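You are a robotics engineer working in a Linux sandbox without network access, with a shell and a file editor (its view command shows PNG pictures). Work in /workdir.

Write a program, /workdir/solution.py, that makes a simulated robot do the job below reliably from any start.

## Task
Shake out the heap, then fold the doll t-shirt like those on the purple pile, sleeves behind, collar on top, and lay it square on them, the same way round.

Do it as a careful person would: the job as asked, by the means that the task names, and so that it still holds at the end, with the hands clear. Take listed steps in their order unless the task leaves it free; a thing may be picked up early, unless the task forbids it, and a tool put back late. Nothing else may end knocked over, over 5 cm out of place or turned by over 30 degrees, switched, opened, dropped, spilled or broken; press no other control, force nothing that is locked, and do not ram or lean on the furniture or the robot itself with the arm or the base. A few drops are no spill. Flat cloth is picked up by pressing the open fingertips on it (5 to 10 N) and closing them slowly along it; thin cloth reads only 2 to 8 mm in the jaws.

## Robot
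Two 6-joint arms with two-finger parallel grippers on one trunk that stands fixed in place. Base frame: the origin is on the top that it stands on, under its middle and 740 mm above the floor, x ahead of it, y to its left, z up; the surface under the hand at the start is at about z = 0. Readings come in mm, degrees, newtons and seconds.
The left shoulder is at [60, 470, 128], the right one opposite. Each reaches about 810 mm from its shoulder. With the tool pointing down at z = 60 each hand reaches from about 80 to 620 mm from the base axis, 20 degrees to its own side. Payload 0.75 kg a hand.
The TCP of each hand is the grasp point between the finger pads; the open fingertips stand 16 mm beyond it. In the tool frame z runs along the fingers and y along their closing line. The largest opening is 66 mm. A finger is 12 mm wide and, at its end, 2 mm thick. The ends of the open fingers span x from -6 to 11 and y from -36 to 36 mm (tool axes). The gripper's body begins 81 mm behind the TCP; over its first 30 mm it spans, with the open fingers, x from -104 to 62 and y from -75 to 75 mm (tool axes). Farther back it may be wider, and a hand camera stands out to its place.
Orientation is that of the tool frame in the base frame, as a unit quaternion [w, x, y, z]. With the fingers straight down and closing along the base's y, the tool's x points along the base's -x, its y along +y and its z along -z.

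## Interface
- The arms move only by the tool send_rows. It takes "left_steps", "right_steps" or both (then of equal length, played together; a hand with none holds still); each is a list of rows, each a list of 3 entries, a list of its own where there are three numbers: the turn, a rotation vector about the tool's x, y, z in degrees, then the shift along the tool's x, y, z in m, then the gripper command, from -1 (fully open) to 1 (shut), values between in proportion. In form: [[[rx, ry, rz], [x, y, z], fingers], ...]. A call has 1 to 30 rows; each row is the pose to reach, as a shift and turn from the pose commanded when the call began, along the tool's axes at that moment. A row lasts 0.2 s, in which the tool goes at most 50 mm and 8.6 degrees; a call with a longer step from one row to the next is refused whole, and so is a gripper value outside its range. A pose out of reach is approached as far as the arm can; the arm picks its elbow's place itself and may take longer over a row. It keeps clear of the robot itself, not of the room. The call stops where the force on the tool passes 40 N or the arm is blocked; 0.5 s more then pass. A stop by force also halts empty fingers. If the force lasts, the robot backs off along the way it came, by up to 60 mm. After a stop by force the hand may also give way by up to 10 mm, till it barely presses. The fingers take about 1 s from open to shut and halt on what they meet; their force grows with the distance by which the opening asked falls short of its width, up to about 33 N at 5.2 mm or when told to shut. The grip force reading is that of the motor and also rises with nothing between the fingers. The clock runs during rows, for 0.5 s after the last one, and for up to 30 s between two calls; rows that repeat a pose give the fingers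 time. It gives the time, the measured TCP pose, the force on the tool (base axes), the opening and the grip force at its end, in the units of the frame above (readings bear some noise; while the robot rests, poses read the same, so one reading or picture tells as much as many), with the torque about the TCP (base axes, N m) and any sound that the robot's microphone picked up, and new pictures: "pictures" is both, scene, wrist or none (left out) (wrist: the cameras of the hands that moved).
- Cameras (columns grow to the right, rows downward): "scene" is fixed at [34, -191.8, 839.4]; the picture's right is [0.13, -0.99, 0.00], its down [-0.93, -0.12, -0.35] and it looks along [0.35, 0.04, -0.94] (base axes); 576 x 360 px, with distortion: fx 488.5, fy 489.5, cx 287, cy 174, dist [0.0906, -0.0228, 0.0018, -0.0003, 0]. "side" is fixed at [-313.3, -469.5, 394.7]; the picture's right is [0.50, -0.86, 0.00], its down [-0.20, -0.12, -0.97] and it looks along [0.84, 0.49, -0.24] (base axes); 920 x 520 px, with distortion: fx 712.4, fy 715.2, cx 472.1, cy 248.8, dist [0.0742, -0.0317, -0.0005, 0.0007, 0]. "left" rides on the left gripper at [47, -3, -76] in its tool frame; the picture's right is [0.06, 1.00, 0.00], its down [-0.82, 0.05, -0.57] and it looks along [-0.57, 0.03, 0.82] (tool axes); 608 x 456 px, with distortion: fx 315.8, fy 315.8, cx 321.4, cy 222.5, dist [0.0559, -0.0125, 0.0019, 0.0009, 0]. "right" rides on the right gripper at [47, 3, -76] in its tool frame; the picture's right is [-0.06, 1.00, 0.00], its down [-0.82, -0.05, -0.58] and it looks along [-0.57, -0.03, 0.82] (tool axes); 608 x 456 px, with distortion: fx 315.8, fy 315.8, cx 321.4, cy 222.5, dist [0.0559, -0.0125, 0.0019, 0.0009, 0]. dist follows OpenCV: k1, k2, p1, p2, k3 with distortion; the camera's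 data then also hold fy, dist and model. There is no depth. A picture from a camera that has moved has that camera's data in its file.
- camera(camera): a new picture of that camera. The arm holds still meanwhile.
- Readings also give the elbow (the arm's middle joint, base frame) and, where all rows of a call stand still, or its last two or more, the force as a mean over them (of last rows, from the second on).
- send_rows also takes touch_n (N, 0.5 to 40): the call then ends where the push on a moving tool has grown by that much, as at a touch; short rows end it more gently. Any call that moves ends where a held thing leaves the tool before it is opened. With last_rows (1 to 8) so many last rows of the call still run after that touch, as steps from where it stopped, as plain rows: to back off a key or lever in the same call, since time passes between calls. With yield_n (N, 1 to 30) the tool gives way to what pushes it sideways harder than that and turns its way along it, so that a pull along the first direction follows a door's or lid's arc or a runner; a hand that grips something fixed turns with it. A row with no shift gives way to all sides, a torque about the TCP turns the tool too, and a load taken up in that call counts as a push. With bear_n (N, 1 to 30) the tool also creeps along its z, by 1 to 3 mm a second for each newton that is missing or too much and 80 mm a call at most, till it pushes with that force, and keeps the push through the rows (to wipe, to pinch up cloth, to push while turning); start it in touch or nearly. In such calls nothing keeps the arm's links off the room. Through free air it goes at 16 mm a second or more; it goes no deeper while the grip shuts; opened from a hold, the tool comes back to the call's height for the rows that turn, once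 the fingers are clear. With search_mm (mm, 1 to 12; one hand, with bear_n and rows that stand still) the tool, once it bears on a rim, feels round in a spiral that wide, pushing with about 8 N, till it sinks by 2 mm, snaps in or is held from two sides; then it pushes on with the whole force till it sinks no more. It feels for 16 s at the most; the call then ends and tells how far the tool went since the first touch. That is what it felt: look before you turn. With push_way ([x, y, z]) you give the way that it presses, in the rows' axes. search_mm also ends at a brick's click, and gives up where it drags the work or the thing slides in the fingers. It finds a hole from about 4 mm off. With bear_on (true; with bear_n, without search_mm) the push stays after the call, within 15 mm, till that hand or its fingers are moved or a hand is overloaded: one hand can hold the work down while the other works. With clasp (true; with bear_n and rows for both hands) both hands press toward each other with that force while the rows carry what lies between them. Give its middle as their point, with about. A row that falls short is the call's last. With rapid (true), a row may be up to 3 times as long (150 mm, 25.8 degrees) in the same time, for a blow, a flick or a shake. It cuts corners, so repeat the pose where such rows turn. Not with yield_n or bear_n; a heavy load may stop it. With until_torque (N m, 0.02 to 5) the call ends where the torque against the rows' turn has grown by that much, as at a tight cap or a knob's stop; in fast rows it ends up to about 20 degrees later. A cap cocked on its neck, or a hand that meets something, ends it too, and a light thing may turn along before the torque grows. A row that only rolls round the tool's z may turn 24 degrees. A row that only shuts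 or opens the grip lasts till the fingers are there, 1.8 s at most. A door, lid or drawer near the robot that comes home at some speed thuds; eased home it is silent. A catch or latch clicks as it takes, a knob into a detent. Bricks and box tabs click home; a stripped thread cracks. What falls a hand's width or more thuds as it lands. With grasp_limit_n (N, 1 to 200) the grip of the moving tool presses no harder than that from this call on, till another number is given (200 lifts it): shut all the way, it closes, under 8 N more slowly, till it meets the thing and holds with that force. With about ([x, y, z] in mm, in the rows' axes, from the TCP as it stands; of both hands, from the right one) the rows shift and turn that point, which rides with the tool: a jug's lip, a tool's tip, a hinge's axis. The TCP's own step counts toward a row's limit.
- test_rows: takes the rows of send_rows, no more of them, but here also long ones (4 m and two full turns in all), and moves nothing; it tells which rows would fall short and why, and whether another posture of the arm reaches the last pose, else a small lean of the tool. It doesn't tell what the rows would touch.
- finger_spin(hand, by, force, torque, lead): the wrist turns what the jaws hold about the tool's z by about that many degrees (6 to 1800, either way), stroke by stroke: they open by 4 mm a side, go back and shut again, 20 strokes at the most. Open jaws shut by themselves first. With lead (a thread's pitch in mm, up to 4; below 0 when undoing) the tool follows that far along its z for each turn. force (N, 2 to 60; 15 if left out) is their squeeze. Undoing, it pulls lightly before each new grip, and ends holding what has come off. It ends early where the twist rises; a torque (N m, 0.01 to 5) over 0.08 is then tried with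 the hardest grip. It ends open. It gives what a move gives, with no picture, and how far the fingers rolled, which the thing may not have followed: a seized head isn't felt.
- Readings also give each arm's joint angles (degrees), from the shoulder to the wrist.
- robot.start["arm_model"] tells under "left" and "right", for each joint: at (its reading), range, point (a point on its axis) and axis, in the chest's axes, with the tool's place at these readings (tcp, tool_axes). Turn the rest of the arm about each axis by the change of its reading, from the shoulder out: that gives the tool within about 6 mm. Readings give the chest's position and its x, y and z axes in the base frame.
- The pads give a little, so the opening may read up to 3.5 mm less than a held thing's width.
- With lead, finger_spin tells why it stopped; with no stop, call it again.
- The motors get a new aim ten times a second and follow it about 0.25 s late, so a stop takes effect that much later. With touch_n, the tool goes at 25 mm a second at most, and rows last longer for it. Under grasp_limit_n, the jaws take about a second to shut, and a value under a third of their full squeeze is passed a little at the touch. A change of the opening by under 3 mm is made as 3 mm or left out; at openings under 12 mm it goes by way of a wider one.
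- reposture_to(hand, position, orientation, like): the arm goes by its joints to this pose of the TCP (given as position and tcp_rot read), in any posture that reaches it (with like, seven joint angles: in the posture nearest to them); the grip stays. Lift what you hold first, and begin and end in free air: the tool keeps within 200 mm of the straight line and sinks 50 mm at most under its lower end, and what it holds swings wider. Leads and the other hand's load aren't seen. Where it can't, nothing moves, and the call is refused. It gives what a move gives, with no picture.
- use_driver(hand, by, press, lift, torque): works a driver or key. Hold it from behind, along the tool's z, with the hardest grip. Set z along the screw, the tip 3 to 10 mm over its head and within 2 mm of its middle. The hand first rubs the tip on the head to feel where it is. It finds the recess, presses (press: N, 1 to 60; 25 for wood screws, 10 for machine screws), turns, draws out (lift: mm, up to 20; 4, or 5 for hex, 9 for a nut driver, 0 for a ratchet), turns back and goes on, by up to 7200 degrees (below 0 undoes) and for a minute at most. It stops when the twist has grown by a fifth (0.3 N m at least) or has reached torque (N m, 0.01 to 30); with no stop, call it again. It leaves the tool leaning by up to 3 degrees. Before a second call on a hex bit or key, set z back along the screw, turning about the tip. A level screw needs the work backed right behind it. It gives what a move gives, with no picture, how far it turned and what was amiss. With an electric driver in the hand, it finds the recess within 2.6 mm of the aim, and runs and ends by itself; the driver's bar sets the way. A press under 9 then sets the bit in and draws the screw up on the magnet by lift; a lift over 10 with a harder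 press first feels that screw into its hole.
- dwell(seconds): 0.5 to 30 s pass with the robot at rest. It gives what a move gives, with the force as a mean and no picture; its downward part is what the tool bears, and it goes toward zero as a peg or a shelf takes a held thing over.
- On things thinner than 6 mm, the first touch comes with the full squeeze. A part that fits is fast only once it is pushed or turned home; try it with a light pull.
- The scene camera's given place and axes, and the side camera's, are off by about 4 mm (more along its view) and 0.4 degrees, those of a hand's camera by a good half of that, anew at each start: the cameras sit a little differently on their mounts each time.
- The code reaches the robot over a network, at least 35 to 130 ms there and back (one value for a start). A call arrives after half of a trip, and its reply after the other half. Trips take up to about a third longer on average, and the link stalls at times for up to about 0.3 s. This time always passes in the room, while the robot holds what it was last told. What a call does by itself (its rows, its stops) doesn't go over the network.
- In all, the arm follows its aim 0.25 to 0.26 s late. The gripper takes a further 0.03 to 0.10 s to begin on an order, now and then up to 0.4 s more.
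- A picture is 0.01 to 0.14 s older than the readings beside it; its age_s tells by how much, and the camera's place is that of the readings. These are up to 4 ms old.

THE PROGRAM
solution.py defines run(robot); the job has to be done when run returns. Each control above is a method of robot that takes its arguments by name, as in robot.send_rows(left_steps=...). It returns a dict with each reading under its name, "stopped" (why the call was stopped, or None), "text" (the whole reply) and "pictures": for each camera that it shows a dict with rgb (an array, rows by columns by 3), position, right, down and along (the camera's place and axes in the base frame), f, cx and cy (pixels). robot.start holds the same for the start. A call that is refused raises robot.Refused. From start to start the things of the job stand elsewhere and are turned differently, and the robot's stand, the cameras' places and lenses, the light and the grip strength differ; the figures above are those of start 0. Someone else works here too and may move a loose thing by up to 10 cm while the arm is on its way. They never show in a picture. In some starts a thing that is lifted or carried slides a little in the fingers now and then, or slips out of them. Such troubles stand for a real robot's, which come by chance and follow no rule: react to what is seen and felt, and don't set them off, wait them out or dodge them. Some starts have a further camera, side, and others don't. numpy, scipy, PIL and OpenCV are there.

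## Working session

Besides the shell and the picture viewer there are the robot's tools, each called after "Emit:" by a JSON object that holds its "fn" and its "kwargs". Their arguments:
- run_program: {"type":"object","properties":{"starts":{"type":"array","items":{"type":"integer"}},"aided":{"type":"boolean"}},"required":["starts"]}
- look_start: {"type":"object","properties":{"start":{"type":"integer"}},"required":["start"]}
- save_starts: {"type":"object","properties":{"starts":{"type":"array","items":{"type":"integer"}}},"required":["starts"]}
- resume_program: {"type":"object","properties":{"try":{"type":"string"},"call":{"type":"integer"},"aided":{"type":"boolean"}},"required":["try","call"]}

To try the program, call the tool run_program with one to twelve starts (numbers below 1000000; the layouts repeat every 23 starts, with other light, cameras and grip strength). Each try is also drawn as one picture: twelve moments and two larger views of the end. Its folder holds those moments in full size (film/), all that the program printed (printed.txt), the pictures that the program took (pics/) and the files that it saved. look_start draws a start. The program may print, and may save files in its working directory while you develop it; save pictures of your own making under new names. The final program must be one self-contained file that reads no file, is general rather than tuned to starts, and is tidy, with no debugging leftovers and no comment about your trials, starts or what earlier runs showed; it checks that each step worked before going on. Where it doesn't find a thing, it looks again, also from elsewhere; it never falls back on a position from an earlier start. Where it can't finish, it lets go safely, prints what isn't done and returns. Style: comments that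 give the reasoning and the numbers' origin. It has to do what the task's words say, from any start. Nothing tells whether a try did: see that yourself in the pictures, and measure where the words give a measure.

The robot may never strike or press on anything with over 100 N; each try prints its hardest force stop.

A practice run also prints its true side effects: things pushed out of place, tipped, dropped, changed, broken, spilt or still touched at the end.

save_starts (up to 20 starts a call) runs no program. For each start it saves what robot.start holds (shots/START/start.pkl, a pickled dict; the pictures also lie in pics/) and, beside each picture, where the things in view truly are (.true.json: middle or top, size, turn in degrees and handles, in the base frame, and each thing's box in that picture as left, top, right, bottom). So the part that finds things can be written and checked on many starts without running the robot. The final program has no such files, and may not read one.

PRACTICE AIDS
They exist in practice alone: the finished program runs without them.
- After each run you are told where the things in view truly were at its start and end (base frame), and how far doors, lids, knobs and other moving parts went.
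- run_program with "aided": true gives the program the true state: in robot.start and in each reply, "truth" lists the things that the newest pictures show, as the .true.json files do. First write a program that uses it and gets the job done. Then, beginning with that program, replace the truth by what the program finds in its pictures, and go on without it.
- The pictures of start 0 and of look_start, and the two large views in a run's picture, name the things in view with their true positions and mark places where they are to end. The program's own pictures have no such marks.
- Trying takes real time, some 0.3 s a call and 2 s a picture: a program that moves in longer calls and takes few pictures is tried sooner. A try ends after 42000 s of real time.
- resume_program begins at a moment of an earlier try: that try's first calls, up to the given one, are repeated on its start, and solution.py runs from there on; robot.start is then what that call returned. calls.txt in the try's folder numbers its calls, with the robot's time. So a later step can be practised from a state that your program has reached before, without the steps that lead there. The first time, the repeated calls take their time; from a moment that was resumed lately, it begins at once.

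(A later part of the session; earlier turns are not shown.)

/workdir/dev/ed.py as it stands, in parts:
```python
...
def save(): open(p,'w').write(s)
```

```bash
cd /workdir && sed -n 1040,1360p dev/main.py
```

```text
    return (shift[i], turn[i]) if i < len(shift) else (middle[i, j], middle_turn[i, j])


def pusher(pile, side, bend, gap, flip):
    """The right hand at a side of the pile, touching it or this gap away.

    Tilted by 10 degrees, the fingers' faces stand upright, so that they meet all its shirts and wedge under none. By
    the wall the hand has to lean over the pile instead, and then stands farther off.
    """
    angle = pile.angle + np.degrees(np.angle(PUSH_WAYS[side]))
    way = Frame(pile.origin, angle)
    for tilt in np.arange(10.0, -31.0, -2.5):
        stand_off = gap and max(gap + 0.5 * min(tilt, 0.0), 24.0 - 0.3 * tilt)
        back = PUSH_EDGES[side] + stand_off + (11.0 if flip % 360 else 6.0)  # the fingertips' faces, as specified
        pose = Pose(at(way.place([-back, -OFF_CENTRE * bend]), PUSH_HEIGHT), angle + flip, tilt * way.ahead, WIDEST)
        if room('right', pose) > 4 and strain('right', pose) == 0:
            break
    return pose


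def push(arms, pile, shift, turn, look):
    """One push on a pile of this look. False where the hand has no room, came down on the pile or was stopped."""
    top = look.face + 18.0  # just over its highest bulge
    side, bend = int(side_of(shift)), np.clip(TIGHTEST * turn / abs(shift), -1.0, 1.0)
    parts = np.linspace(0.0, 1.0, int(max(abs(shift) / 20.0, abs(np.degrees(turn)) / 4.0)) + 2)
    frames = [pushed(pile, part * shift, part * turn) for part in parts]

    def way(flip):  # the pile's place is seen within 20 mm, and its shirts lie up to 15 apart
        return [pusher(frames[0], side, bend, 38.0, flip)] + [pusher(each, side, bend, 0.0, flip) for each in frames]

    def awkwardness(flip):  # the hand may face the pile or away from it
        poses = way(flip)
        twist = max(abs(pose.yaw - radial('right', pose.tip)) for pose in poses)
        upright = sum(10.0 - pose.lean @ unit(pose.yaw - flip) for pose in (poses[0], poses[-1]))
        return 0.1 * twist + 5.0 * max(0.0, twist - 145.0) + 3.0 * max(0.0, -room('right', poses[0])) + upright

    flip = min((0.0, 180.0, -180.0), key=awkwardness)
    first, *poses = way(flip)
    if room('right', first.raised(top)) < -5.0:  # the hand's model is that much on the safe side
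        return False
    if not arms.attempt({'right': [first.raised(top + 45.0), first.raised(top)]}):
        return False
    done = arms.attempt({'right': [first.raised(arms.lag('right')[2] + 2.0)]}, step=20)
    done = done and arms.measured('right').tip[2] < 20.0  # beside the lowest shirt
    log(' down', arms.measured('right').tip - first.tip)
    # The arm sinks by some 5 mm once it moves sideways, and sags and trails differently along the way. Its friction
    # changes sides as the joints reverse, so only a part of each new lag is taken up.
    trim = at(NIL, arms.lag('right')[2] + 7.0)
    for leg in np.array_split(np.arange(len(poses)), len(poses) // 4 + 1):
        done = done and arms.attempt({'right': [poses[k].but(tip=poses[k].tip + trim) for k in leg]}, step=25)
        trim += [0.4, 0.4, 0.7] * (arms.lag('right') - trim)
        trim[2] = max(trim[2], 0.0)  # a hand that stays higher than it is told rests on something
        log('  e', arms.measured('right').tip - poses[leg[-1]].tip, np.linalg.norm(arms.reading['right_contact_force']))
    log('   tilt', first.lean @ unit(first.yaw - flip), 'flip', flip)
    last = arms.pose['right']
    clear = last.shifted(-np.clip(room('right', last), 8.0, 18.0) * unit(last.yaw - flip))
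    return arms.attempt({'right': [clear, clear.raised(top + 30.0)]}, step=30) and done


def bring(arms, pile, look, goal, slack, taken=NOTHING):
    """Push the pile, round the cells that are taken, till it is seen within slack (ahead, left, angle) of the goal."""
    x, y = GRID[..., 0], GRID[..., 1]
    free = depth_map(~(taken | (y < SIDE_WALL) | (x > BACK_WALL) | (np.hypot(x, y) < MAST_FOOT)
                       | (np.linalg.norm(GRID - SHOULDER['right'][:2], axis=-1) < BASE_PLATE)))
    offset, twist = arms.offset['right'], 0.0  # from the pile as it is seen to the pile as the hand meets it
    for patience in (1.0, 1.0, 1.0, 1.0, 1.2, 1.4, 1.6, 1.8, 2.0):  # a small miss can take three pushes to mend
        if np.linalg.norm(goal.miss(pile) / slack) < patience:
            log('BROUGHT', patience, goal.miss(pile), arms.reading['time'])
            return pile
        shift, turn = plan_push(free, pile, goal, slack)
        done = push(arms, Frame(pile.origin + offset, pile.angle + twist), shift, turn, look)
        aim = pushed(pile, shift, turn)
        pile = see_pile(arms, look, aim if done else pile.toward(aim, 0.5), around(taken))
        log('  off', aim.miss(pile), 'with', offset, twist)
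        if done:  # what this push fell short by is allowed for in the next
            way = unit(aim.angle + np.degrees(np.angle(shift)))
            offset = offset + np.clip(0.7 * (aim.origin - pile.origin) @ way, -8.0, 8.0) * way
            twist += np.clip(0.6 * wrap(aim.angle - pile.angle), -4.0, 4.0)
    raise Halt('the pile could not be pushed into place')


# ---------------------------------------------------------------- the last fold, onto the pile
WAIST = -182.0  # the last crease: a folded shirt's length from the collar, and the fold's round
FOLD_END = -75.0  # where the pinches end on the pile; the fold bulges 15 beyond them


def waist_marks(view, frame, side):
    """From a place on the waist, how far ahead the print begins and how far left a side's edge is; NaN if unseen."""
    near = (np.abs(frame.local(GRID)) < 125.0).all(-1)
    mark, cloth = (frame.local(GRID[cleaned(mask & near, 150.0)]) for mask in (view.orange, view.cloth))
    band = side * cloth[np.abs(cloth[:, 0]) < 12.0, 1]
    return np.array([mark[:, 0].min() if len(mark) else np.nan, side * band.max() if len(band) else np.nan])


def take_waist(arms, sight, shirt):
    """Pinch body and flap near both ends of the last crease. Returns the waist's frame and the places held in it."""
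    rough, sides = shirt.frame.moved(WAIST), dict(zip(HANDS, (1, -1)))
    print_ends, edges = zip(*(waist_marks(sight.view, rough, side) for side in sides.values()))
    # The print is a nearer and surer mark than the collar. It ends 8 short of the crease.
    waist = rough.moved(np.clip(print_ends[0] - 8.0, -30.0, 30.0), np.mean(edges))
    half = max(np.ptp(edges) / 2, 68.0)  # less would crowd the hands
    # Near the edges the crease stays straight, but much nearer the flaps slip out. The hands are so close together
    # that they lean apart. They then touch with their fingers' corners, and gather the cloth 3 mm off their middles.
    insets, tilts = {'left': 28.0, 'right': 22.0}, {'left': range(30, 46, 5), 'right': range(-35, -19, 5)}
    spots = {hand: waist.place(sides[hand] * np.array([3.3, half - insets[hand]])) for hand in HANDS}
    grasps = choose({hand: grasp_options(hand, sight.mask, spot, [waist.angle], waist.angle - 90.0, 52.0, tilts[hand])
                     for hand, spot in spots.items()}, 28.0)
    aims = touch(arms, sight, grasps, 8.0)
    # A crease that is 10 mm askew turns the hem half by 10 degrees, and a leaning hand is off by up to 20 mm. While
    # its fingertips press, the cloth is known to be level with them, and its camera tells within 3 mm where they are.
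    unsure = dict(aims)
    for tries_left in (3, 2, 1, 0):
        for hand in list(unsure):
            picture, tip, side = arms.picture(hand), arms.measured(hand).tip, sides[hand]
            from_tip = waist_marks(View(picture, tip[2]), Frame(tip[:2], waist.angle), side)
            place = waist_marks(sight.view, waist, side) - from_tip
            miss = waist.local(spots[hand]) - place
            log(' gauge', hand, 'at', place, 'offset', waist.local(tip[:2]) - place, 'was', Frame(NIL, waist.angle).local(arms.offset[hand]), tip[2])
            if not np.linalg.norm(miss) < 45.0:
                raise Halt('the shirt is no longer where it was seen')
            arms.offset[hand] = tip[:2] - waist.place(place)
            if tries_left and (np.abs(miss) > (2.5, 5.0)).any():  # the joints' play adds to each correction
                aims[hand] = unsure[hand] = aims[hand].shifted(0.85 * (spots[hand] - waist.place(place)))
            else:
                del unsure[hand]
        if unsure:
            step_over(arms, unsure)
    grips = gather(arms, aims, {hand: -5.0 * side * waist.left for hand, side in sides.items()})
    log(' band', -np.ptp(edges) / 2, np.ptp(edges) / 2, 'grips', waist.local(grips['left'][:2]), waist.local(grips['right'][:2]), 'mid', np.mean(edges), 'z', grips['left'][2], grips['right'][2], 'closed', [waist.local(arms.measured(hand).tip[:2] - arms.offset[hand]) for hand in HANDS])
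    # 5 mm outward each takes up the ripples and makes the crease taut. On four plies a hand should read 6 high.
    return waist, {hand: at(waist.local(grip[:2]) + [0.0, 5.0 * sides[hand]], grip[2] - 6.0)
                   for hand, grip in grips.items()}


def halve_onto(arms, waist, grips, pile):
    """Lift the strip at the waist and draw it over the pile: the hem half trails underneath, the collar half on top."""
    held = dict(arms.pose)

    def station(part, z, most=0.0, swing=0.0, farther=0.0):
        # The hands come into line with the pile by half way, so that the cloth has time to follow. They roll back by
        # at most so much, as the mast allows, to lay the pinched ridge down.
        ahead, left, angle = pile.miss(waist)
        astray = max(0.0, 1.0 - 2.0 * part)
        middle = pile.place([ahead + part * (FOLD_END - ahead) + farther, astray * left])
        now = Frame(middle, pile.angle + astray * angle + swing)
        turn = Frame(NIL, now.angle - waist.angle)
        poses = {}
        for hand, pose in held.items():
            tip = at(now.place(grips[hand][:2]) + arms.offset[hand], z + grips[hand][2])
            rolled = [eased(hand, Pose(tip, pose.yaw + turn.angle, turn.place(pose.lean) + roll * now.ahead, 0.0))
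                      for roll in np.arange(most, -25.0, -4.0)]
            fitting = (option for option in rolled if room(hand, option) > 16 and strain(hand, option) == 0)
            poses[hand] = next(fitting, rolled[-1])
        return poses

    def go(*stations):
        carry(arms, arms.allowing(together(*stations)), step=22)
        log('  at', [(arms.measured(hand).tip - stations[-1][hand].tip, arms.width(hand)) for hand in HANDS])

    # The hands stay low till the hem half has turned over, as its side folds would spring open if it hung free. Then
    # they rise, so that the hem is drawn up over the pile's edge rather than against it. Each leg takes up the lag.
    carry(arms, together(station(0.04, 48.0)), step=22)
    go(station(0.22, 81.0))
    go(station(0.45, 90.0))
    snap(arms)
    go(station(0.62, 100.0))
    go(station(0.78, 106.0))
    snap(arms)
    go(station(0.87, 94.0, 4.0), station(0.94, 70.0, 8.0))
    # The trailing cloth may have taken the pile's top shirt along; its fold, 86 behind the middle, then shows.
    picture, aside = arms.picture('scene'), ~footprint(pile, 90.0)
    slid = np.clip(fold_end(View(picture, PILE.face, hidden=aside), pile) + 86.0, -35.0, 0.0)
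    log('MID', slid)
    truths(arms, ' rel', pile)
    # The collar shows too. Over the last 20 mm the hands turn the crease so as to bring it most of the way to the
    # middle, but by no more than 8 degrees, which keeps the fold's corners within 10 mm of the pile's.
    view = View(picture, PILE.face + 12.0, hidden=aside)
    collar, misfit = fit_near([(view.cloth, view.known, COLLAR)], pile.moved(105.0), 35.0, 12.0)
    swing = np.clip(0.8 * np.degrees(pile.miss(collar)[1] / WAIST), -8.0, 8.0) if misfit < 5.0 else 0.0
    log('STEER', pile.miss(collar), misfit, swing)
    truths(arms, 'HELD')
    go(station(1.0, 56.0, 8.0, swing, slid))
    log(' force', np.array(arms.reading['left_contact_force']), np.array(arms.reading['left_joint angles']))
    rep(arms, 'dragged')
    log(' roll', [round(p.lean @ pile.ahead) for p in arms.pose.values()], 'ends', [pile.local(arms.measured(hand).tip[:2] - arms.offset[hand]) for hand in HANDS])
    snap(arms)
    let_go(arms, {hand: -0.7 * pile.ahead for hand in HANDS})


def lay_on(arms, sight, shirt, pile):
    """Halve the strip onto the pile. As long as nothing has been lifted, a pinch that fails is tried again."""
    for _ in range(3):
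        try:
            waist, grips = take_waist(arms, sight, shirt)
        except Halt as why:
            log('TROUBLE', why)
            trouble = why
            release(arms)
            sight, shirt = see_lying(arms, pile, shirt.frame)
        else:
            return halve_onto(arms, waist, grips, pile)
    raise trouble


# ---------------------------------------------------------------- squaring the pile
COLLAR_END = 85.0  # where a folded shirt's collar belongs, from its middle
SHOULDERS, YOKE = -28.0, -52.0  # from the collar to the packet's corners, and to just under the neckline


def top_left(pile, collar):
    """How far left of the pile's middle the new shirt lies at its shoulders."""
    return pile.local(collar.place([SHOULDERS, 0.0]))[1]


def best_left(pile, look, collar):
    """Where it lies best: in the middle, unless a side fold has unrolled.

    Whether that is the right one at the shoulder or the left one at the hem, the collar half belongs farther left by
    half as much, up to 10 mm. Only what stands out 5 mm beyond the pile's side can be told from the pile.
    """
    across = look.rim[look.rim[:, 0] > -10.0, 1]
    beyond = {side: (side * across).max() - FOLDED_HALF[1] for side in (1, -1)}
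    unrolled = [out - side * top_left(pile, collar) for side, out in beyond.items() if out > 5.0]
    return np.clip(max(unrolled, default=0.0) / 2, 0.0, 10.0)


def swing_top(arms, pile, off):
    """Swing the collar half about the fold, by the yoke. Under 4 N its sleeves follow, and the pile stays."""
    pivot = pile.place([FOLD_END, 0.0])
    spot = np.array([COLLAR_END + YOKE - FOLD_END, off - 12.0 * np.sign(off)])  # on the leading side, to pull it
    # Arm and cloth trail by 8 mm. More than 12 degrees would put the fold out of square by more than is gained.
    swing = np.clip(-np.degrees((off + 8.0 * np.sign(off)) / (COLLAR_END + SHOULDERS - FOLD_END)), -12.0, 12.0)
    frames = [Frame(pivot, pile.angle + part * swing) for part in (0, 0, 0, 0, 0.25, 0.5, 0.75, 1, 1)]
    way = [Pose(at(frame.place(spot) + arms.offset['right'], STACK_FACE + 2.0), frame.angle, NIL, 60.0)
           for frame in frames]
    press_and_slide(arms, {'right': way}, 4.0)


def centre_top(arms, pile):
    """Swing the new shirt till its shoulders lie over the pile's. Returns what see_top does."""
    pile, look, collar = see_top(arms, pile)
    off = top_left(pile, collar) - best_left(pile, look, collar) if collar else 0.0
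    log('OVER', off)
    if abs(off) < 7.0:  # about as well as it can be seen and swung
        return pile, look, collar
    swing_top(arms, pile, off)
    return see_top(arms, pile)


def line_up_folds(arms, pile, look, before):
    """The upper shirts may have slid back on the lowest one, whose fold they then hide. A push on the folds to 15 mm
    beyond where the pile lay before meets all three. Returns the pile's new place."""
    shift = max(pile.miss(before)[0], 0.0) + 15.0
    log('SLID', shift - 15.0)
    push(arms, Frame(pile.origin + arms.offset['right'], pile.angle), complex(shift), 0.0, look)
    return see_pile(arms, look, pile)


def flaws(pile, look, collar):
    """What is seen to be amiss with the laid shirt, by the 25 mm that the task allows."""
    if collar is None:
        return ['the collar is not seen to lie flat on top']
    ahead, left, _ = pile.miss(collar)
    checks = {'the collar is off the middle': abs(left) > 25.0,
              "the collar is not at the pile's edge": abs(ahead - COLLAR_END) > 25.0,
              'the shirt overhangs the pile': (np.abs(look.rim) > FOLDED_HALF + 25.0).any()}
    return [flaw for flaw, found in checks.items() if found]


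def clear_of_arm(place):
    """This place of the pile or, if the new shirt might touch the right arm's base there, one a little farther out."""
    out = place.origin - SHOULDER['right'][:2]
    lack = BASE_PLATE + 108.0 - np.linalg.norm(out)  # the fold lies 95 from the middle, and a push may end 13 off
    return Frame(place.origin + max(0.0, lack) * unit(heading(out)), place.angle)


# ---------------------------------------------------------------- the job
def stack(arms, sight, shirt, home):
    """Fetch the pile and halve the strip onto it. Returns the pile's place and look, and what is amiss."""
    # The pile's collar end comes to lie 25 behind the hem. The hands make up for the slack as they draw the strip.
    stage = shirt.frame.moved(-shirt.length - 25.0 - FOLDED_HALF[0])
    fetched = bring(arms, home, PILE, stage, (22.0, 16.0, 8.0), sight.mask)
    lay_on(arms, sight, shirt, fetched)
    pile, look, collar = centre_top(arms, fetched)
    return line_up_folds(arms, pile, look, fetched), look, flaws(pile, look, collar)


def run(robot):
    arms, amiss = Arms(robot), []
    undone = 'the shirt is not folded'
    try:
        pile = see_pile(arms, PILE)
        sight, shirt = make_strip(arms, pile)
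        snap(arms)
        home = see_pile(arms, PILE, pile, around(sight.mask))
        undone = 'the pile is not back in its place'
        try:
            pile, look, amiss = stack(arms, sight, shirt, home)
            taken = NOTHING
        except Halt as why:  # the pile goes back all the same
            log('HALT', why)
            amiss, look, taken = [f'the shirt is not laid square on the pile, as {why}'], PILE, sight.mask
            release(arms)
            pile = see_pile(arms, look, hidden=around(taken))
        # This slack leaves all its shirts well within the 50 mm and 30 degrees that they may end off.
        bring(arms, pile, look, clear_of_arm(home), (18.0, 20.0, 10.0), taken)
        park(arms, aloft=True)
        snap(arms, 'scene')
        truths(arms, 'END')
        snap(arms)
    except (Halt, robot.Refused) as why:
        amiss.append(f'{undone}, as {why}')
        log('HALT', why)
        release(arms)
    print('Not done: ' + '; '.join(amiss) if amiss else 'The shirt lies folded on the pile.')
```

```bash
cd /workdir && ls -d tries/048* | head -20; cat tries/048_start311/printed.txt | head -20; cat tries/048_start311/calls.txt | cut -c1-400 | head -12; sed -n 1,40p tries/048_start311/log.txt 2>/dev/null | cut -c1-400; cat dev/extra.py; cat dev/mk.py
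```

```text
import sys,re,ast
s=open('/workdir/dev/main.py').read()
if sys.argv[1]=='dev': s=s.replace('#DEBUG\n',open('/workdir/dev/dbg2.py').read())
else: s=''.join(l for l in s.replace('\n#DEBUG\n','').splitlines(True) if not re.match(r'\s*(log|rep|snap|audit|note|truths)\(',l))
for extra in sys.argv[2:]: s+='\n\n'+open(f'/workdir/dev/{extra}.py').read()
ast.parse(s); open('/workdir/solution.py','w').write(s); print(len(s.splitlines()),'lines')ls: cannot access 'tries/048*': No such file or directory
cat: tries/048_start311/printed.txt: No such file or directory
cat: tries/048_start311/calls.txt: No such file or directory
cat: dev/extra.py: No such file or directory
```

```bash
cd /workdir && ls; ls -d */048* ; cat dev/dbg2.py; cat dev/probe.py
```

```text
dev
pics
runs
shots
solution.py
start0
view
runs/048_start300
runs/048_start301
runs/048_start302
runs/048_start303
runs/048_start304
runs/048_start305
runs/048_start306
runs/048_start307
runs/048_start308
runs/048_start309
runs/048_start310
runs/048_start311
np.set_printoptions(precision=0,suppress=True,linewidth=220)
_LOG=open('log.txt','w')
def log(*a):
    print(' '.join(str(round(float(x),1) if isinstance(x,(float,np.floating)) else x) for x in a).replace('array','').replace('.,',',').replace('.]',']').replace('. ',' '),file=_LOG,flush=True)
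def things(A):
    T=A.reading.get('truth') or []
    return T.get('things',T) if isinstance(T,dict) else T
def truths(A,tag,rel=None):
    T=things(A)
    P=sorted([t for t in T if 'folded' in t['name']],key=lambda t:-t['centre'][2]); P=[Frame(t['centre'][:2],t['yaw']+90) for t in P]
    if tag==' rel':
        if rel is not None and P: log('  true rel',[rel.miss(p) for p in P])
        return
    for t in T:
        if 'purple' in t['name']:
            if tag=='LOOK': log(tag,'oc',np.array(t['own_corners']).astype(int).tolist(),'neck',np.array(t['neck']).astype(int).tolist(),'open',t['lies_open']*100,'top',t['top_z'])
            elif P:
                f=P[0]; L=lambda q:np.c_[f.local(np.array(q)[:,:2]),np.array(q)[:,2]].round().astype(int).tolist()
                log(tag,'pile',f.origin,f.angle,'lower',[f.miss(p) for p in P[1:]],'corners',L(t['corners']),'oc',L(t['own_corners']),'neck',L([t['neck']]),'centre',L([t['centre']]),'top',t['top_z'],{k:v for k,v in t.items() if k not in('name','centre','corners','top_z','own_corners','neck','box')})
            else: log(tag,t)
def rep(A,tag,hands=('left','right')):
    s=f"{tag} t={A.reading['time']:.1f}"
    for h in hands:
        p=A.measured(h).tip; s+=f" | {h[0]} {p.round().astype(int)} e={(p-A.pose[h].tip).round().astype(int)} w={A.width(h)}"
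    log(s)
def snap(A,cam='side'):
    if cam in A.robot.start['pictures']: A.picture(cam)
def note(reply):
    for l in reply['text'].split('\n'):
        if l.strip() and not l.startswith(('time','left_','right_','chest','pictures','left joints','right joints','stops so')): log('   TEXT',l[:60],np.array(reply.get('right_contact_force',0)),np.array(reply.get('right_position',0)))
def audit(A,rows):
    n=len(next(iter(rows.values())))
    P=[{h:rows[h][k] if h in rows else A.pose[h] for h in HANDS} for k in range(n)]
    c=[clearance(p['left'],p['right']) for p in P]; k=int(np.argmin(c))
    if c[k]<20: log('   NEAR',c[k],P[k]['left'].tip,P[k]['right'].tip)
    for h in rows:
        for name,f,lim in (('STRAIN',lambda p:strain(h,p),3),('ROOM',lambda p:-room(h,p),-2),('ROLL',lambda p:abs(wrist_angles(h,p)[1]),155)):
            p=max(rows[h],key=f)
            if f(p)>lim: log('   '+name,h,f(p),p.tip,p.yaw,p.lean)
PILES=[(313,-485,22),(398,-467,-22),(263,-432,6),(301,-444,8),(339,-481,-14),(325,-430,-2),(392,-432,-15),(437,-415,38),(375,-488,-17),(410,-411,29),(377,-479,-22),(390,-464,-21),(347,-470,11),(430,-455,25),(405,-473,-30),(336,-401,6),(386,-427,-27),(312,-421,-8),(418,-426,10),(444,-480,28),(371,-375,-20),(393,-377,-19),(307,-406,24)]
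def run(robot):
    print(robot.start.get('text'))
    for c in ('scene','side','left','right'):
        try: robot.camera(camera=c)
        except Exception as e: print(c,e)
```

```bash
cd /workdir && ls runs/048_start311; cat runs/048_start311/printed.txt | head; cut -c1-500 runs/048_start311/calls.txt | head -12; cut -c1-300 runs/048_start311/log.txt | head -20; python3 - <<'E'
import pickle,glob
for f in sorted(glob.glob('shots/*/start.pkl')):
    s=pickle.load(open(f,'rb'))
    a,b=s['left_joint angles'],s['right_joint angles']
    if a[3]<25 or b[3]<40: print(f,a,s['left_position'],b)
print(s['arm_model']['left'])
E
```

```text
calls.txt
film
film.png
log.txt
pics
printed.txt
solution.py
Not done: the shirt is not folded, as a move was stopped: stopped in row 10 (left hand): the arm was blocked; the commanded pose is now the measured one
1 3.2 s send_rows
2 4.5 s send_rows
3 5.3 s send_rows
   TEXT stopped in row 10 (left hand): the arm was blocked; the comm [ 4 -1  4] [ 439 -505  372]
HALT a move was stopped: stopped in row 10 (left hand): the arm was blocked; the commanded pose is now the measured one
   TEXT left hand out of reach, approached as far as the arm can: ro [ 4 -1  5] [ 439 -505  372]
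   TEXT left hand out of reach, approached as far as the arm can: ro [3 0 4] [ 439 -505  372]
shots/1/start.pkl [64.0, 43.4, 0.0, 23.2, 0.0, 114.4, 63.7] [288.6, 1.4, 223.9] [2.9, -10.5, 0.0, 93.1, -0.1, 98.0, 2.7]
shots/10/start.pkl [64.2, 48.0, 0.0, 14.4, 0.1, 118.6, 63.9] [288.2, -3.2, 224.1] [35.9, -12.1, 0.0, 81.6, 0.2, 111.2, 36.0]
shots/102/start.pkl [64.0, 42.8, 0.0, 24.4, 0.1, 113.8, 63.7] [288.0, 1.8, 224.2] [0.1, -8.0, 0.0, 90.2, 0.1, 98.5, 0.2]
shots/11/start.pkl [64.0, 43.3, 0.0, 23.4, 0.0, 114.3, 63.7] [288.8, 1.6, 224.4] [36.5, -8.5, 0.0, 79.9, 0.2, 109.4, 36.4]
shots/113/start.pkl [64.1, 46.2, 0.0, 18.0, 0.0, 116.9, 63.8] [288.7, -1.5, 223.8] [22.2, -1.9, 0.0, 92.5, 0.0, 90.2, 22.0]
shots/117/start.pkl [64.0, 43.1, 0.0, 23.8, 0.1, 114.1, 63.6] [288.0, 1.8, 224.1] [36.0, -11.0, 0.0, 79.8, 0.0, 112.0, 35.9]
shots/146/start.pkl [64.1, 45.7, 0.0, 18.7, 0.0, 116.5, 63.9] [288.9, -1.0, 224.3] [18.0, -17.7, 0.0, 93.1, -0.1, 105.4, 17.9]
shots/148/start.pkl [64.1, 44.3, 0.0, 21.4, 0.1, 115.2, 63.8] [288.2, -0.1, 224.5] [-1.7, -9.5, 0.0, 87.6, 0.1, 102.6, -1.7]
shots/151/start.pkl [64.0, 43.5, 0.0, 23.0, 0.0, 114.5, 63.7] [288.6, 1.3, 224.2] [36.8, -7.9, 0.0, 81.1, -0.1, 107.6, 36.6]
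shots/245/start.pkl [64.0, 43.8, 0.0, 22.6, 0.0, 114.7, 63.7] [288.7, 1.0, 223.9] [22.2, -14.0, 0.0, 100.7, 0.0, 94.2, 22.1]
shots/254/start.pkl [64.1, 46.3, 0.0, 17.7, 0.0, 117.0, 63.8] [289.0, -1.6, 223.7] [36.5, -9.0, 0.0, 80.7, -0.1, 109.1, 36.3]
shots/255/start.pkl [64.1, 45.8, 0.0, 18.7, 0.1, 116.5, 63.8] [288.2, -1.1, 223.7] [22.9, -13.0, 0.0, 87.8, 0.0, 105.9, 22.9]
shots/256/start.pkl [64.1, 44.2, 0.0, 21.1, 0.1, 115.1, 63.8] [288.3, -0.7, 227.0] [26.4, -6.3, 0.0, 88.7, -0.1, 98.4, 26.3]
shots/311/start.pkl [64.3, 50.0, 0.0, 10.0, 0.1, 120.7, 64.0] [287.6, -3.7, 225.3] [14.2, -16.0, 0.0, 87.8, -0.1, 109.0, 14.2]
{'at': [0.16, -3.81, 0.0, 99.23, -0.09, 85.4, -0.05], 'range': [[-175.0, 175.0], [-104.0, 70.0], [0.0, 0.0], [2.0, 178.0], [-175.0, 175.0], [-105.0, 126.0], [-175.0, 175.0]], 'point': [[60.0, 470.0, -48.0], [60.0, 470.0, 0.0], [60.0, 470.0, 0.0], [99.5, 469.9, 303.3], [298.6, 469.4, 284.4], [398.2, 469.1, 275.0], [396.6, 469.3, 170.2]], 'axis': [[0.0, 0.0, -1.0], [0.0027, 1.0, 0.0], [0.0, 0.0, 0.0], [0.0027, 1.0, 0.0], [-0.9955, 0.0027, 0.0945], [0.0029, 1.0, 0.0016], [0.0145, -0.0017, 0.9999]], 'slides': [False, False, False, False, False, False, False], 'tcp': [395.3, 469.4, 75.2], 'tool_axes': [[-0.9999, 0.003, 0.0137], [0.003, 1.0, 0.0016], [-0.0137, 0.0017, -0.9999]]}
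```

```bash
cd /workdir && grep -H -E "TROUBLE|^HALT" runs/0{36,37,38,39,40,41,42,43,44,45,46,47,48}_*/log.txt | cut -c1-170; ls -d runs/0{36,37,38,39,40,41,42,43,44,45,46,47,48}_* | wc -l; tail -32 runs/048_start310/log.txt | cut -c1-260 | head -24
```

```text
runs/039_start18/log.txt:HALT a move was refused: the controller broke the call off; the robot may have moved
runs/043_start232/log.txt:HALT the pile is not to be seen
runs/045_start241/log.txt:HALT the pile could not be pushed into place
runs/045_start252/log.txt:HALT it does not lie face up
runs/046_start241/log.txt:HALT the pile is not to be seen
runs/046_start241/log.txt:HALT the pile is not to be seen
runs/046_start252/log.txt:TROUBLE the shirt is no longer where it was seen
runs/048_start310/log.txt:HALT a move was stopped: stopped in row 3 (left hand): the held thing left the tool; the commanded pose is now the measured one
runs/048_start311/log.txt:HALT a move was stopped: stopped in row 10 (left hand): the arm was blocked; the commanded pose is now the measured one
143
  plan 645.4 [(1, 58, 4), (3, 228, -68)]
 down [0 0 4]
  e [-1 -1 -1] 10.2
  e [-0  0 -1] 12.1
   tilt 10.0 flip -180.0
PILE [ 313 -259] 49.7 4.6 1.0
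  off [ 3 -0  1] with [0 6] -4.0
  plan 488.0 [(3, 237, -69)]
 down [2 2 1]
  e [-2  1  5] 7.5
  e [-5  9  7] 11.8
  e [-3 15  8] 15.2
  e [ 2 16 10] 15.9
  e [ 6 14 12] 25.1
   tilt 10.0 flip 180.0
PILE [ 395 -491] 16.5 6.1 1.0
  off [ 14 -18  36] with [0 6] -4.6
  plan 577.9 [(0, 75, -19), (2, 82, -18)]
 down [2 2 0]
  e [-1  3  4] 6.7
  e [-1  1  3] 7.0
   tilt 10.0 flip 0.0
PILE [ 474 -487] -1.4 5.3 1.0
  off [ 5 -3  2] with [ 2 14] -8.6grep: runs/044_*/log.txt: No such file or directory
ls: cannot access 'runs/044_*': No such file or directory
```

```bash
cd /workdir && grep -n -B22 -A6 "^HALT" runs/048_start310/log.txt | cut -c1-260; ls runs/048_start310/pics | tr '\n' ' '; grep -H "^pinch.*| l.*| r" runs/048_start3*/log.txt | awk -F: '{a[$1]=$2} END{for(k in a) print k, a[k]}' | sort | cut -c1-200
```

```text
43-PILE [ 279 -349] 3.4 3.5 1.0
44-  off [-0  0  2] with [2 6] -4.0
45-  plan 307.5 [(1, 161, 22)]
46- down [ 2 -1  1]
47-  e [-2 -5  3] 7.4
48-  e [-2 -3  4] 7.4
49-  e [ 2 -4  2] 8.6
50-   tilt 10.0 flip 0.0
51-PILE [ 268 -194] 24.8 3.0 1.0
52-  off [10 -9 -1] with [2 6] -5.2
53-BROUGHT 1.0 [10 -9 -1] 191.0
54- grasp [('left', ([487, -35]), -64, ([ 15, -32])), ('right', ([ 518, -115]), -64, ([-9, 18]))]
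55- offset right [ 2 10] 98.1
56- gauge left at [12 35] offset [-2 14] was [6 8] 8.2
57- gauge right at [  2 -45] offset [3 5] was [6 8] 12.1
58- gauge left at [ 4 36] offset [-2 16] was [-2 14] 7.9
59- gauge right at [ -1 -46] offset [3 5] was [3 5] 11.8
60-pinch t=213.5 | l [485 -24   8] e=[-1  0  7] w=8.0 | r [ 522 -104   12] e=[ 3 -1  7] w=6.5
61- band -68.0 68.0 grips [ 4 36] [ -1 -46] mid -1.6 z 7.9 11.8 closed [([ 8, 34]), ([  2, -42])]
62-  at [(([-2,  2, -4]), 7.0), (([-1,  2,  3]), 6.3)]
63-  at [(([ 0, -1, -2]), 7.0), (([ 3, -1,  4]), 6.3)]
64-   TEXT stopped in row 3 (left hand): the held thing left the tool;  [2 2 1] [ 344 -226  124]
65:HALT a move was stopped: stopped in row 3 (left hand): the held thing left the tool; the commanded pose is now the measured one
66-PILE [ 268 -194] 25.0 5.5 1.0
67-  plan 709.1 [(3, 136, 10), (3, 175, -52)]
68- down [3 1 2]
69-  e [-2  3  0] 11.8
70-  e [1 2 2] 9.2
71-  e [-1  1 -0] 10.1
000_left.json 000_left.png 000_right.json 000_right.png 000_scene.json 000_scene.png 000_side.json 000_side.png 002_scene.json 002_scene.png 004_scene.json 004_scene.png 006_left.json 006_left.png 007_right.json 007_right.png 025_scene.json 025_scene.png 027_left.json 027_left.png 034_scene.json 034_scene.png 036_left.json 036_left.png 040_left.json 040_left.png 041_right.json 041_right.png 055_scene.json 055_scene.png 057_left.json 057_left.png 061_left.json 061_left.png 062_right.json 062_right.png 075_scene.json 075_scene.png 080_scene.json 080_scene.png 081_side.json 081_side.png 083_scene.json 083_scene.png 091_scene.json 091_scene.png 099_scene.json 099_scene.png 108_scene.json 108_scene.png 110_right.json 110_right.png 116_left.json 116_left.png 117_right.json 117_right.png 123_left.json 123_left.png 124_right.json 124_right.png 130_side.json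 130_side.png 137_scene.json 137_scene.png 146_scene.json 146_scene.png 153_scene.json 153_scene.png 164_scene.json 164_scene.png 171_scene.json 171_scene.png 178_scene.json 178_scene.png 180_scene.json 180_scene.png 181_side.json 181_side.png runs/048_start300/log.txt pinch t=194.0 | l [466 -25   7] e=[5 4 7] w=6.3 | r [ 512 -114    0] e=[6 1 7] w=6.1
runs/048_start301/log.txt pinch t=181.9 | l [472 -35   9] e=[-5 -5  7] w=8.3 | r [ 496 -119    3] e=[7 2 7] w=7.7
runs/048_start302/log.txt pinch t=200.1 | l [482 -37   2] e=[2 2 7] w=7.3 | r [ 514 -123   -2] e=[1 4 7] w=6.7
runs/048_start303/log.txt pinch t=258.7 | l [475 -30   8] e=[ 0 -7  7] w=7.7 | r [ 511 -119    7] e=[-4  1  7] w=8.4
runs/048_start304/log.txt pinch t=198.0 | l [473 -37   9] e=[-2  4  7] w=8.6 | r [ 510 -112    8] e=[-1  0  7] w=7.3
runs/048_start305/log.txt pinch t=214.4 | l [460 -26   5] e=[0 0 7] w=5.9 | r [ 497 -113    8] e=[3 0 7] w=6.0
runs/048_start306/log.txt pinch t=201.1 | l [478 -34   4] e=[-1  9  7] w=6.2 | r [ 509 -122    4] e=[ 5 -3  7] w=7.3
runs/048_start307/log.txt pinch t=201.6 | l [461 -31   9] e=[1 5 7] w=7.1 | r [ 503 -114    5] e=[0 2 7] w=5.9
runs/048_start308/log.txt pinch t=178.5 | l [465 -33  10] e=[-12  -3   7] w=8.5 | r [ 510 -117    0] e=[ 1 -1  7] w=7.2
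runs/048_start309/log.txt pinch t=185.9 | l [461 -39   6] e=[-2  1  7] w=7.6 | r [ 514 -129   11] e=[4 2 7] w=8.0
runs/048_start310/log.txt pinch t=213.5 | l [485 -24   8] e=[-1  0  7] w=8.0 | r [ 522 -104   12] e=[ 3 -1  7] w=6.5
```

```bash
cd /workdir && python3 - <<'E'
from PIL import Image
d='runs/048_start310/pics/'
a=Image.open(d+'130_side.png').convert('RGB').resize((1152,651)); b=Image.open(d+'137_scene.png').convert('RGB').resize((1152,720))
o=Image.new('RGB',(1152,1371)); o.paste(a,(0,0)); o.paste(b,(0,651)); o.resize((920,1095)).save('view/a.png')
E
sed -n 126,138p runs/048_start310/calls.txt; ls -d runs/05*; cat runs/051*/printed.txt | head -5 | cut -c1-200
```

```text
126 252.8 s send_rows
127 255.6 s send_rows
128 255.7 s camera
129 261.2 s send_rows
130 262.4 s send_rows
131 264.0 s send_rows
132 265.4 s send_rows
133 266.9 s send_rows
134 268.4 s send_rows
135 269.6 s send_rows
136 271.1 s send_rows
137 274.3 s send_rows
138 274.4 s camera
runs/051_start310
time: 220.1
left_position: [291.2, -108.3, 117.4]
left_tcp_rot: [0.244, 0.516, 0.806, -0.156]
left_contact_force: [3.3, -8.5, 2.2]
left_wrist_torque: [0.25, 0.17, -0.01]
```

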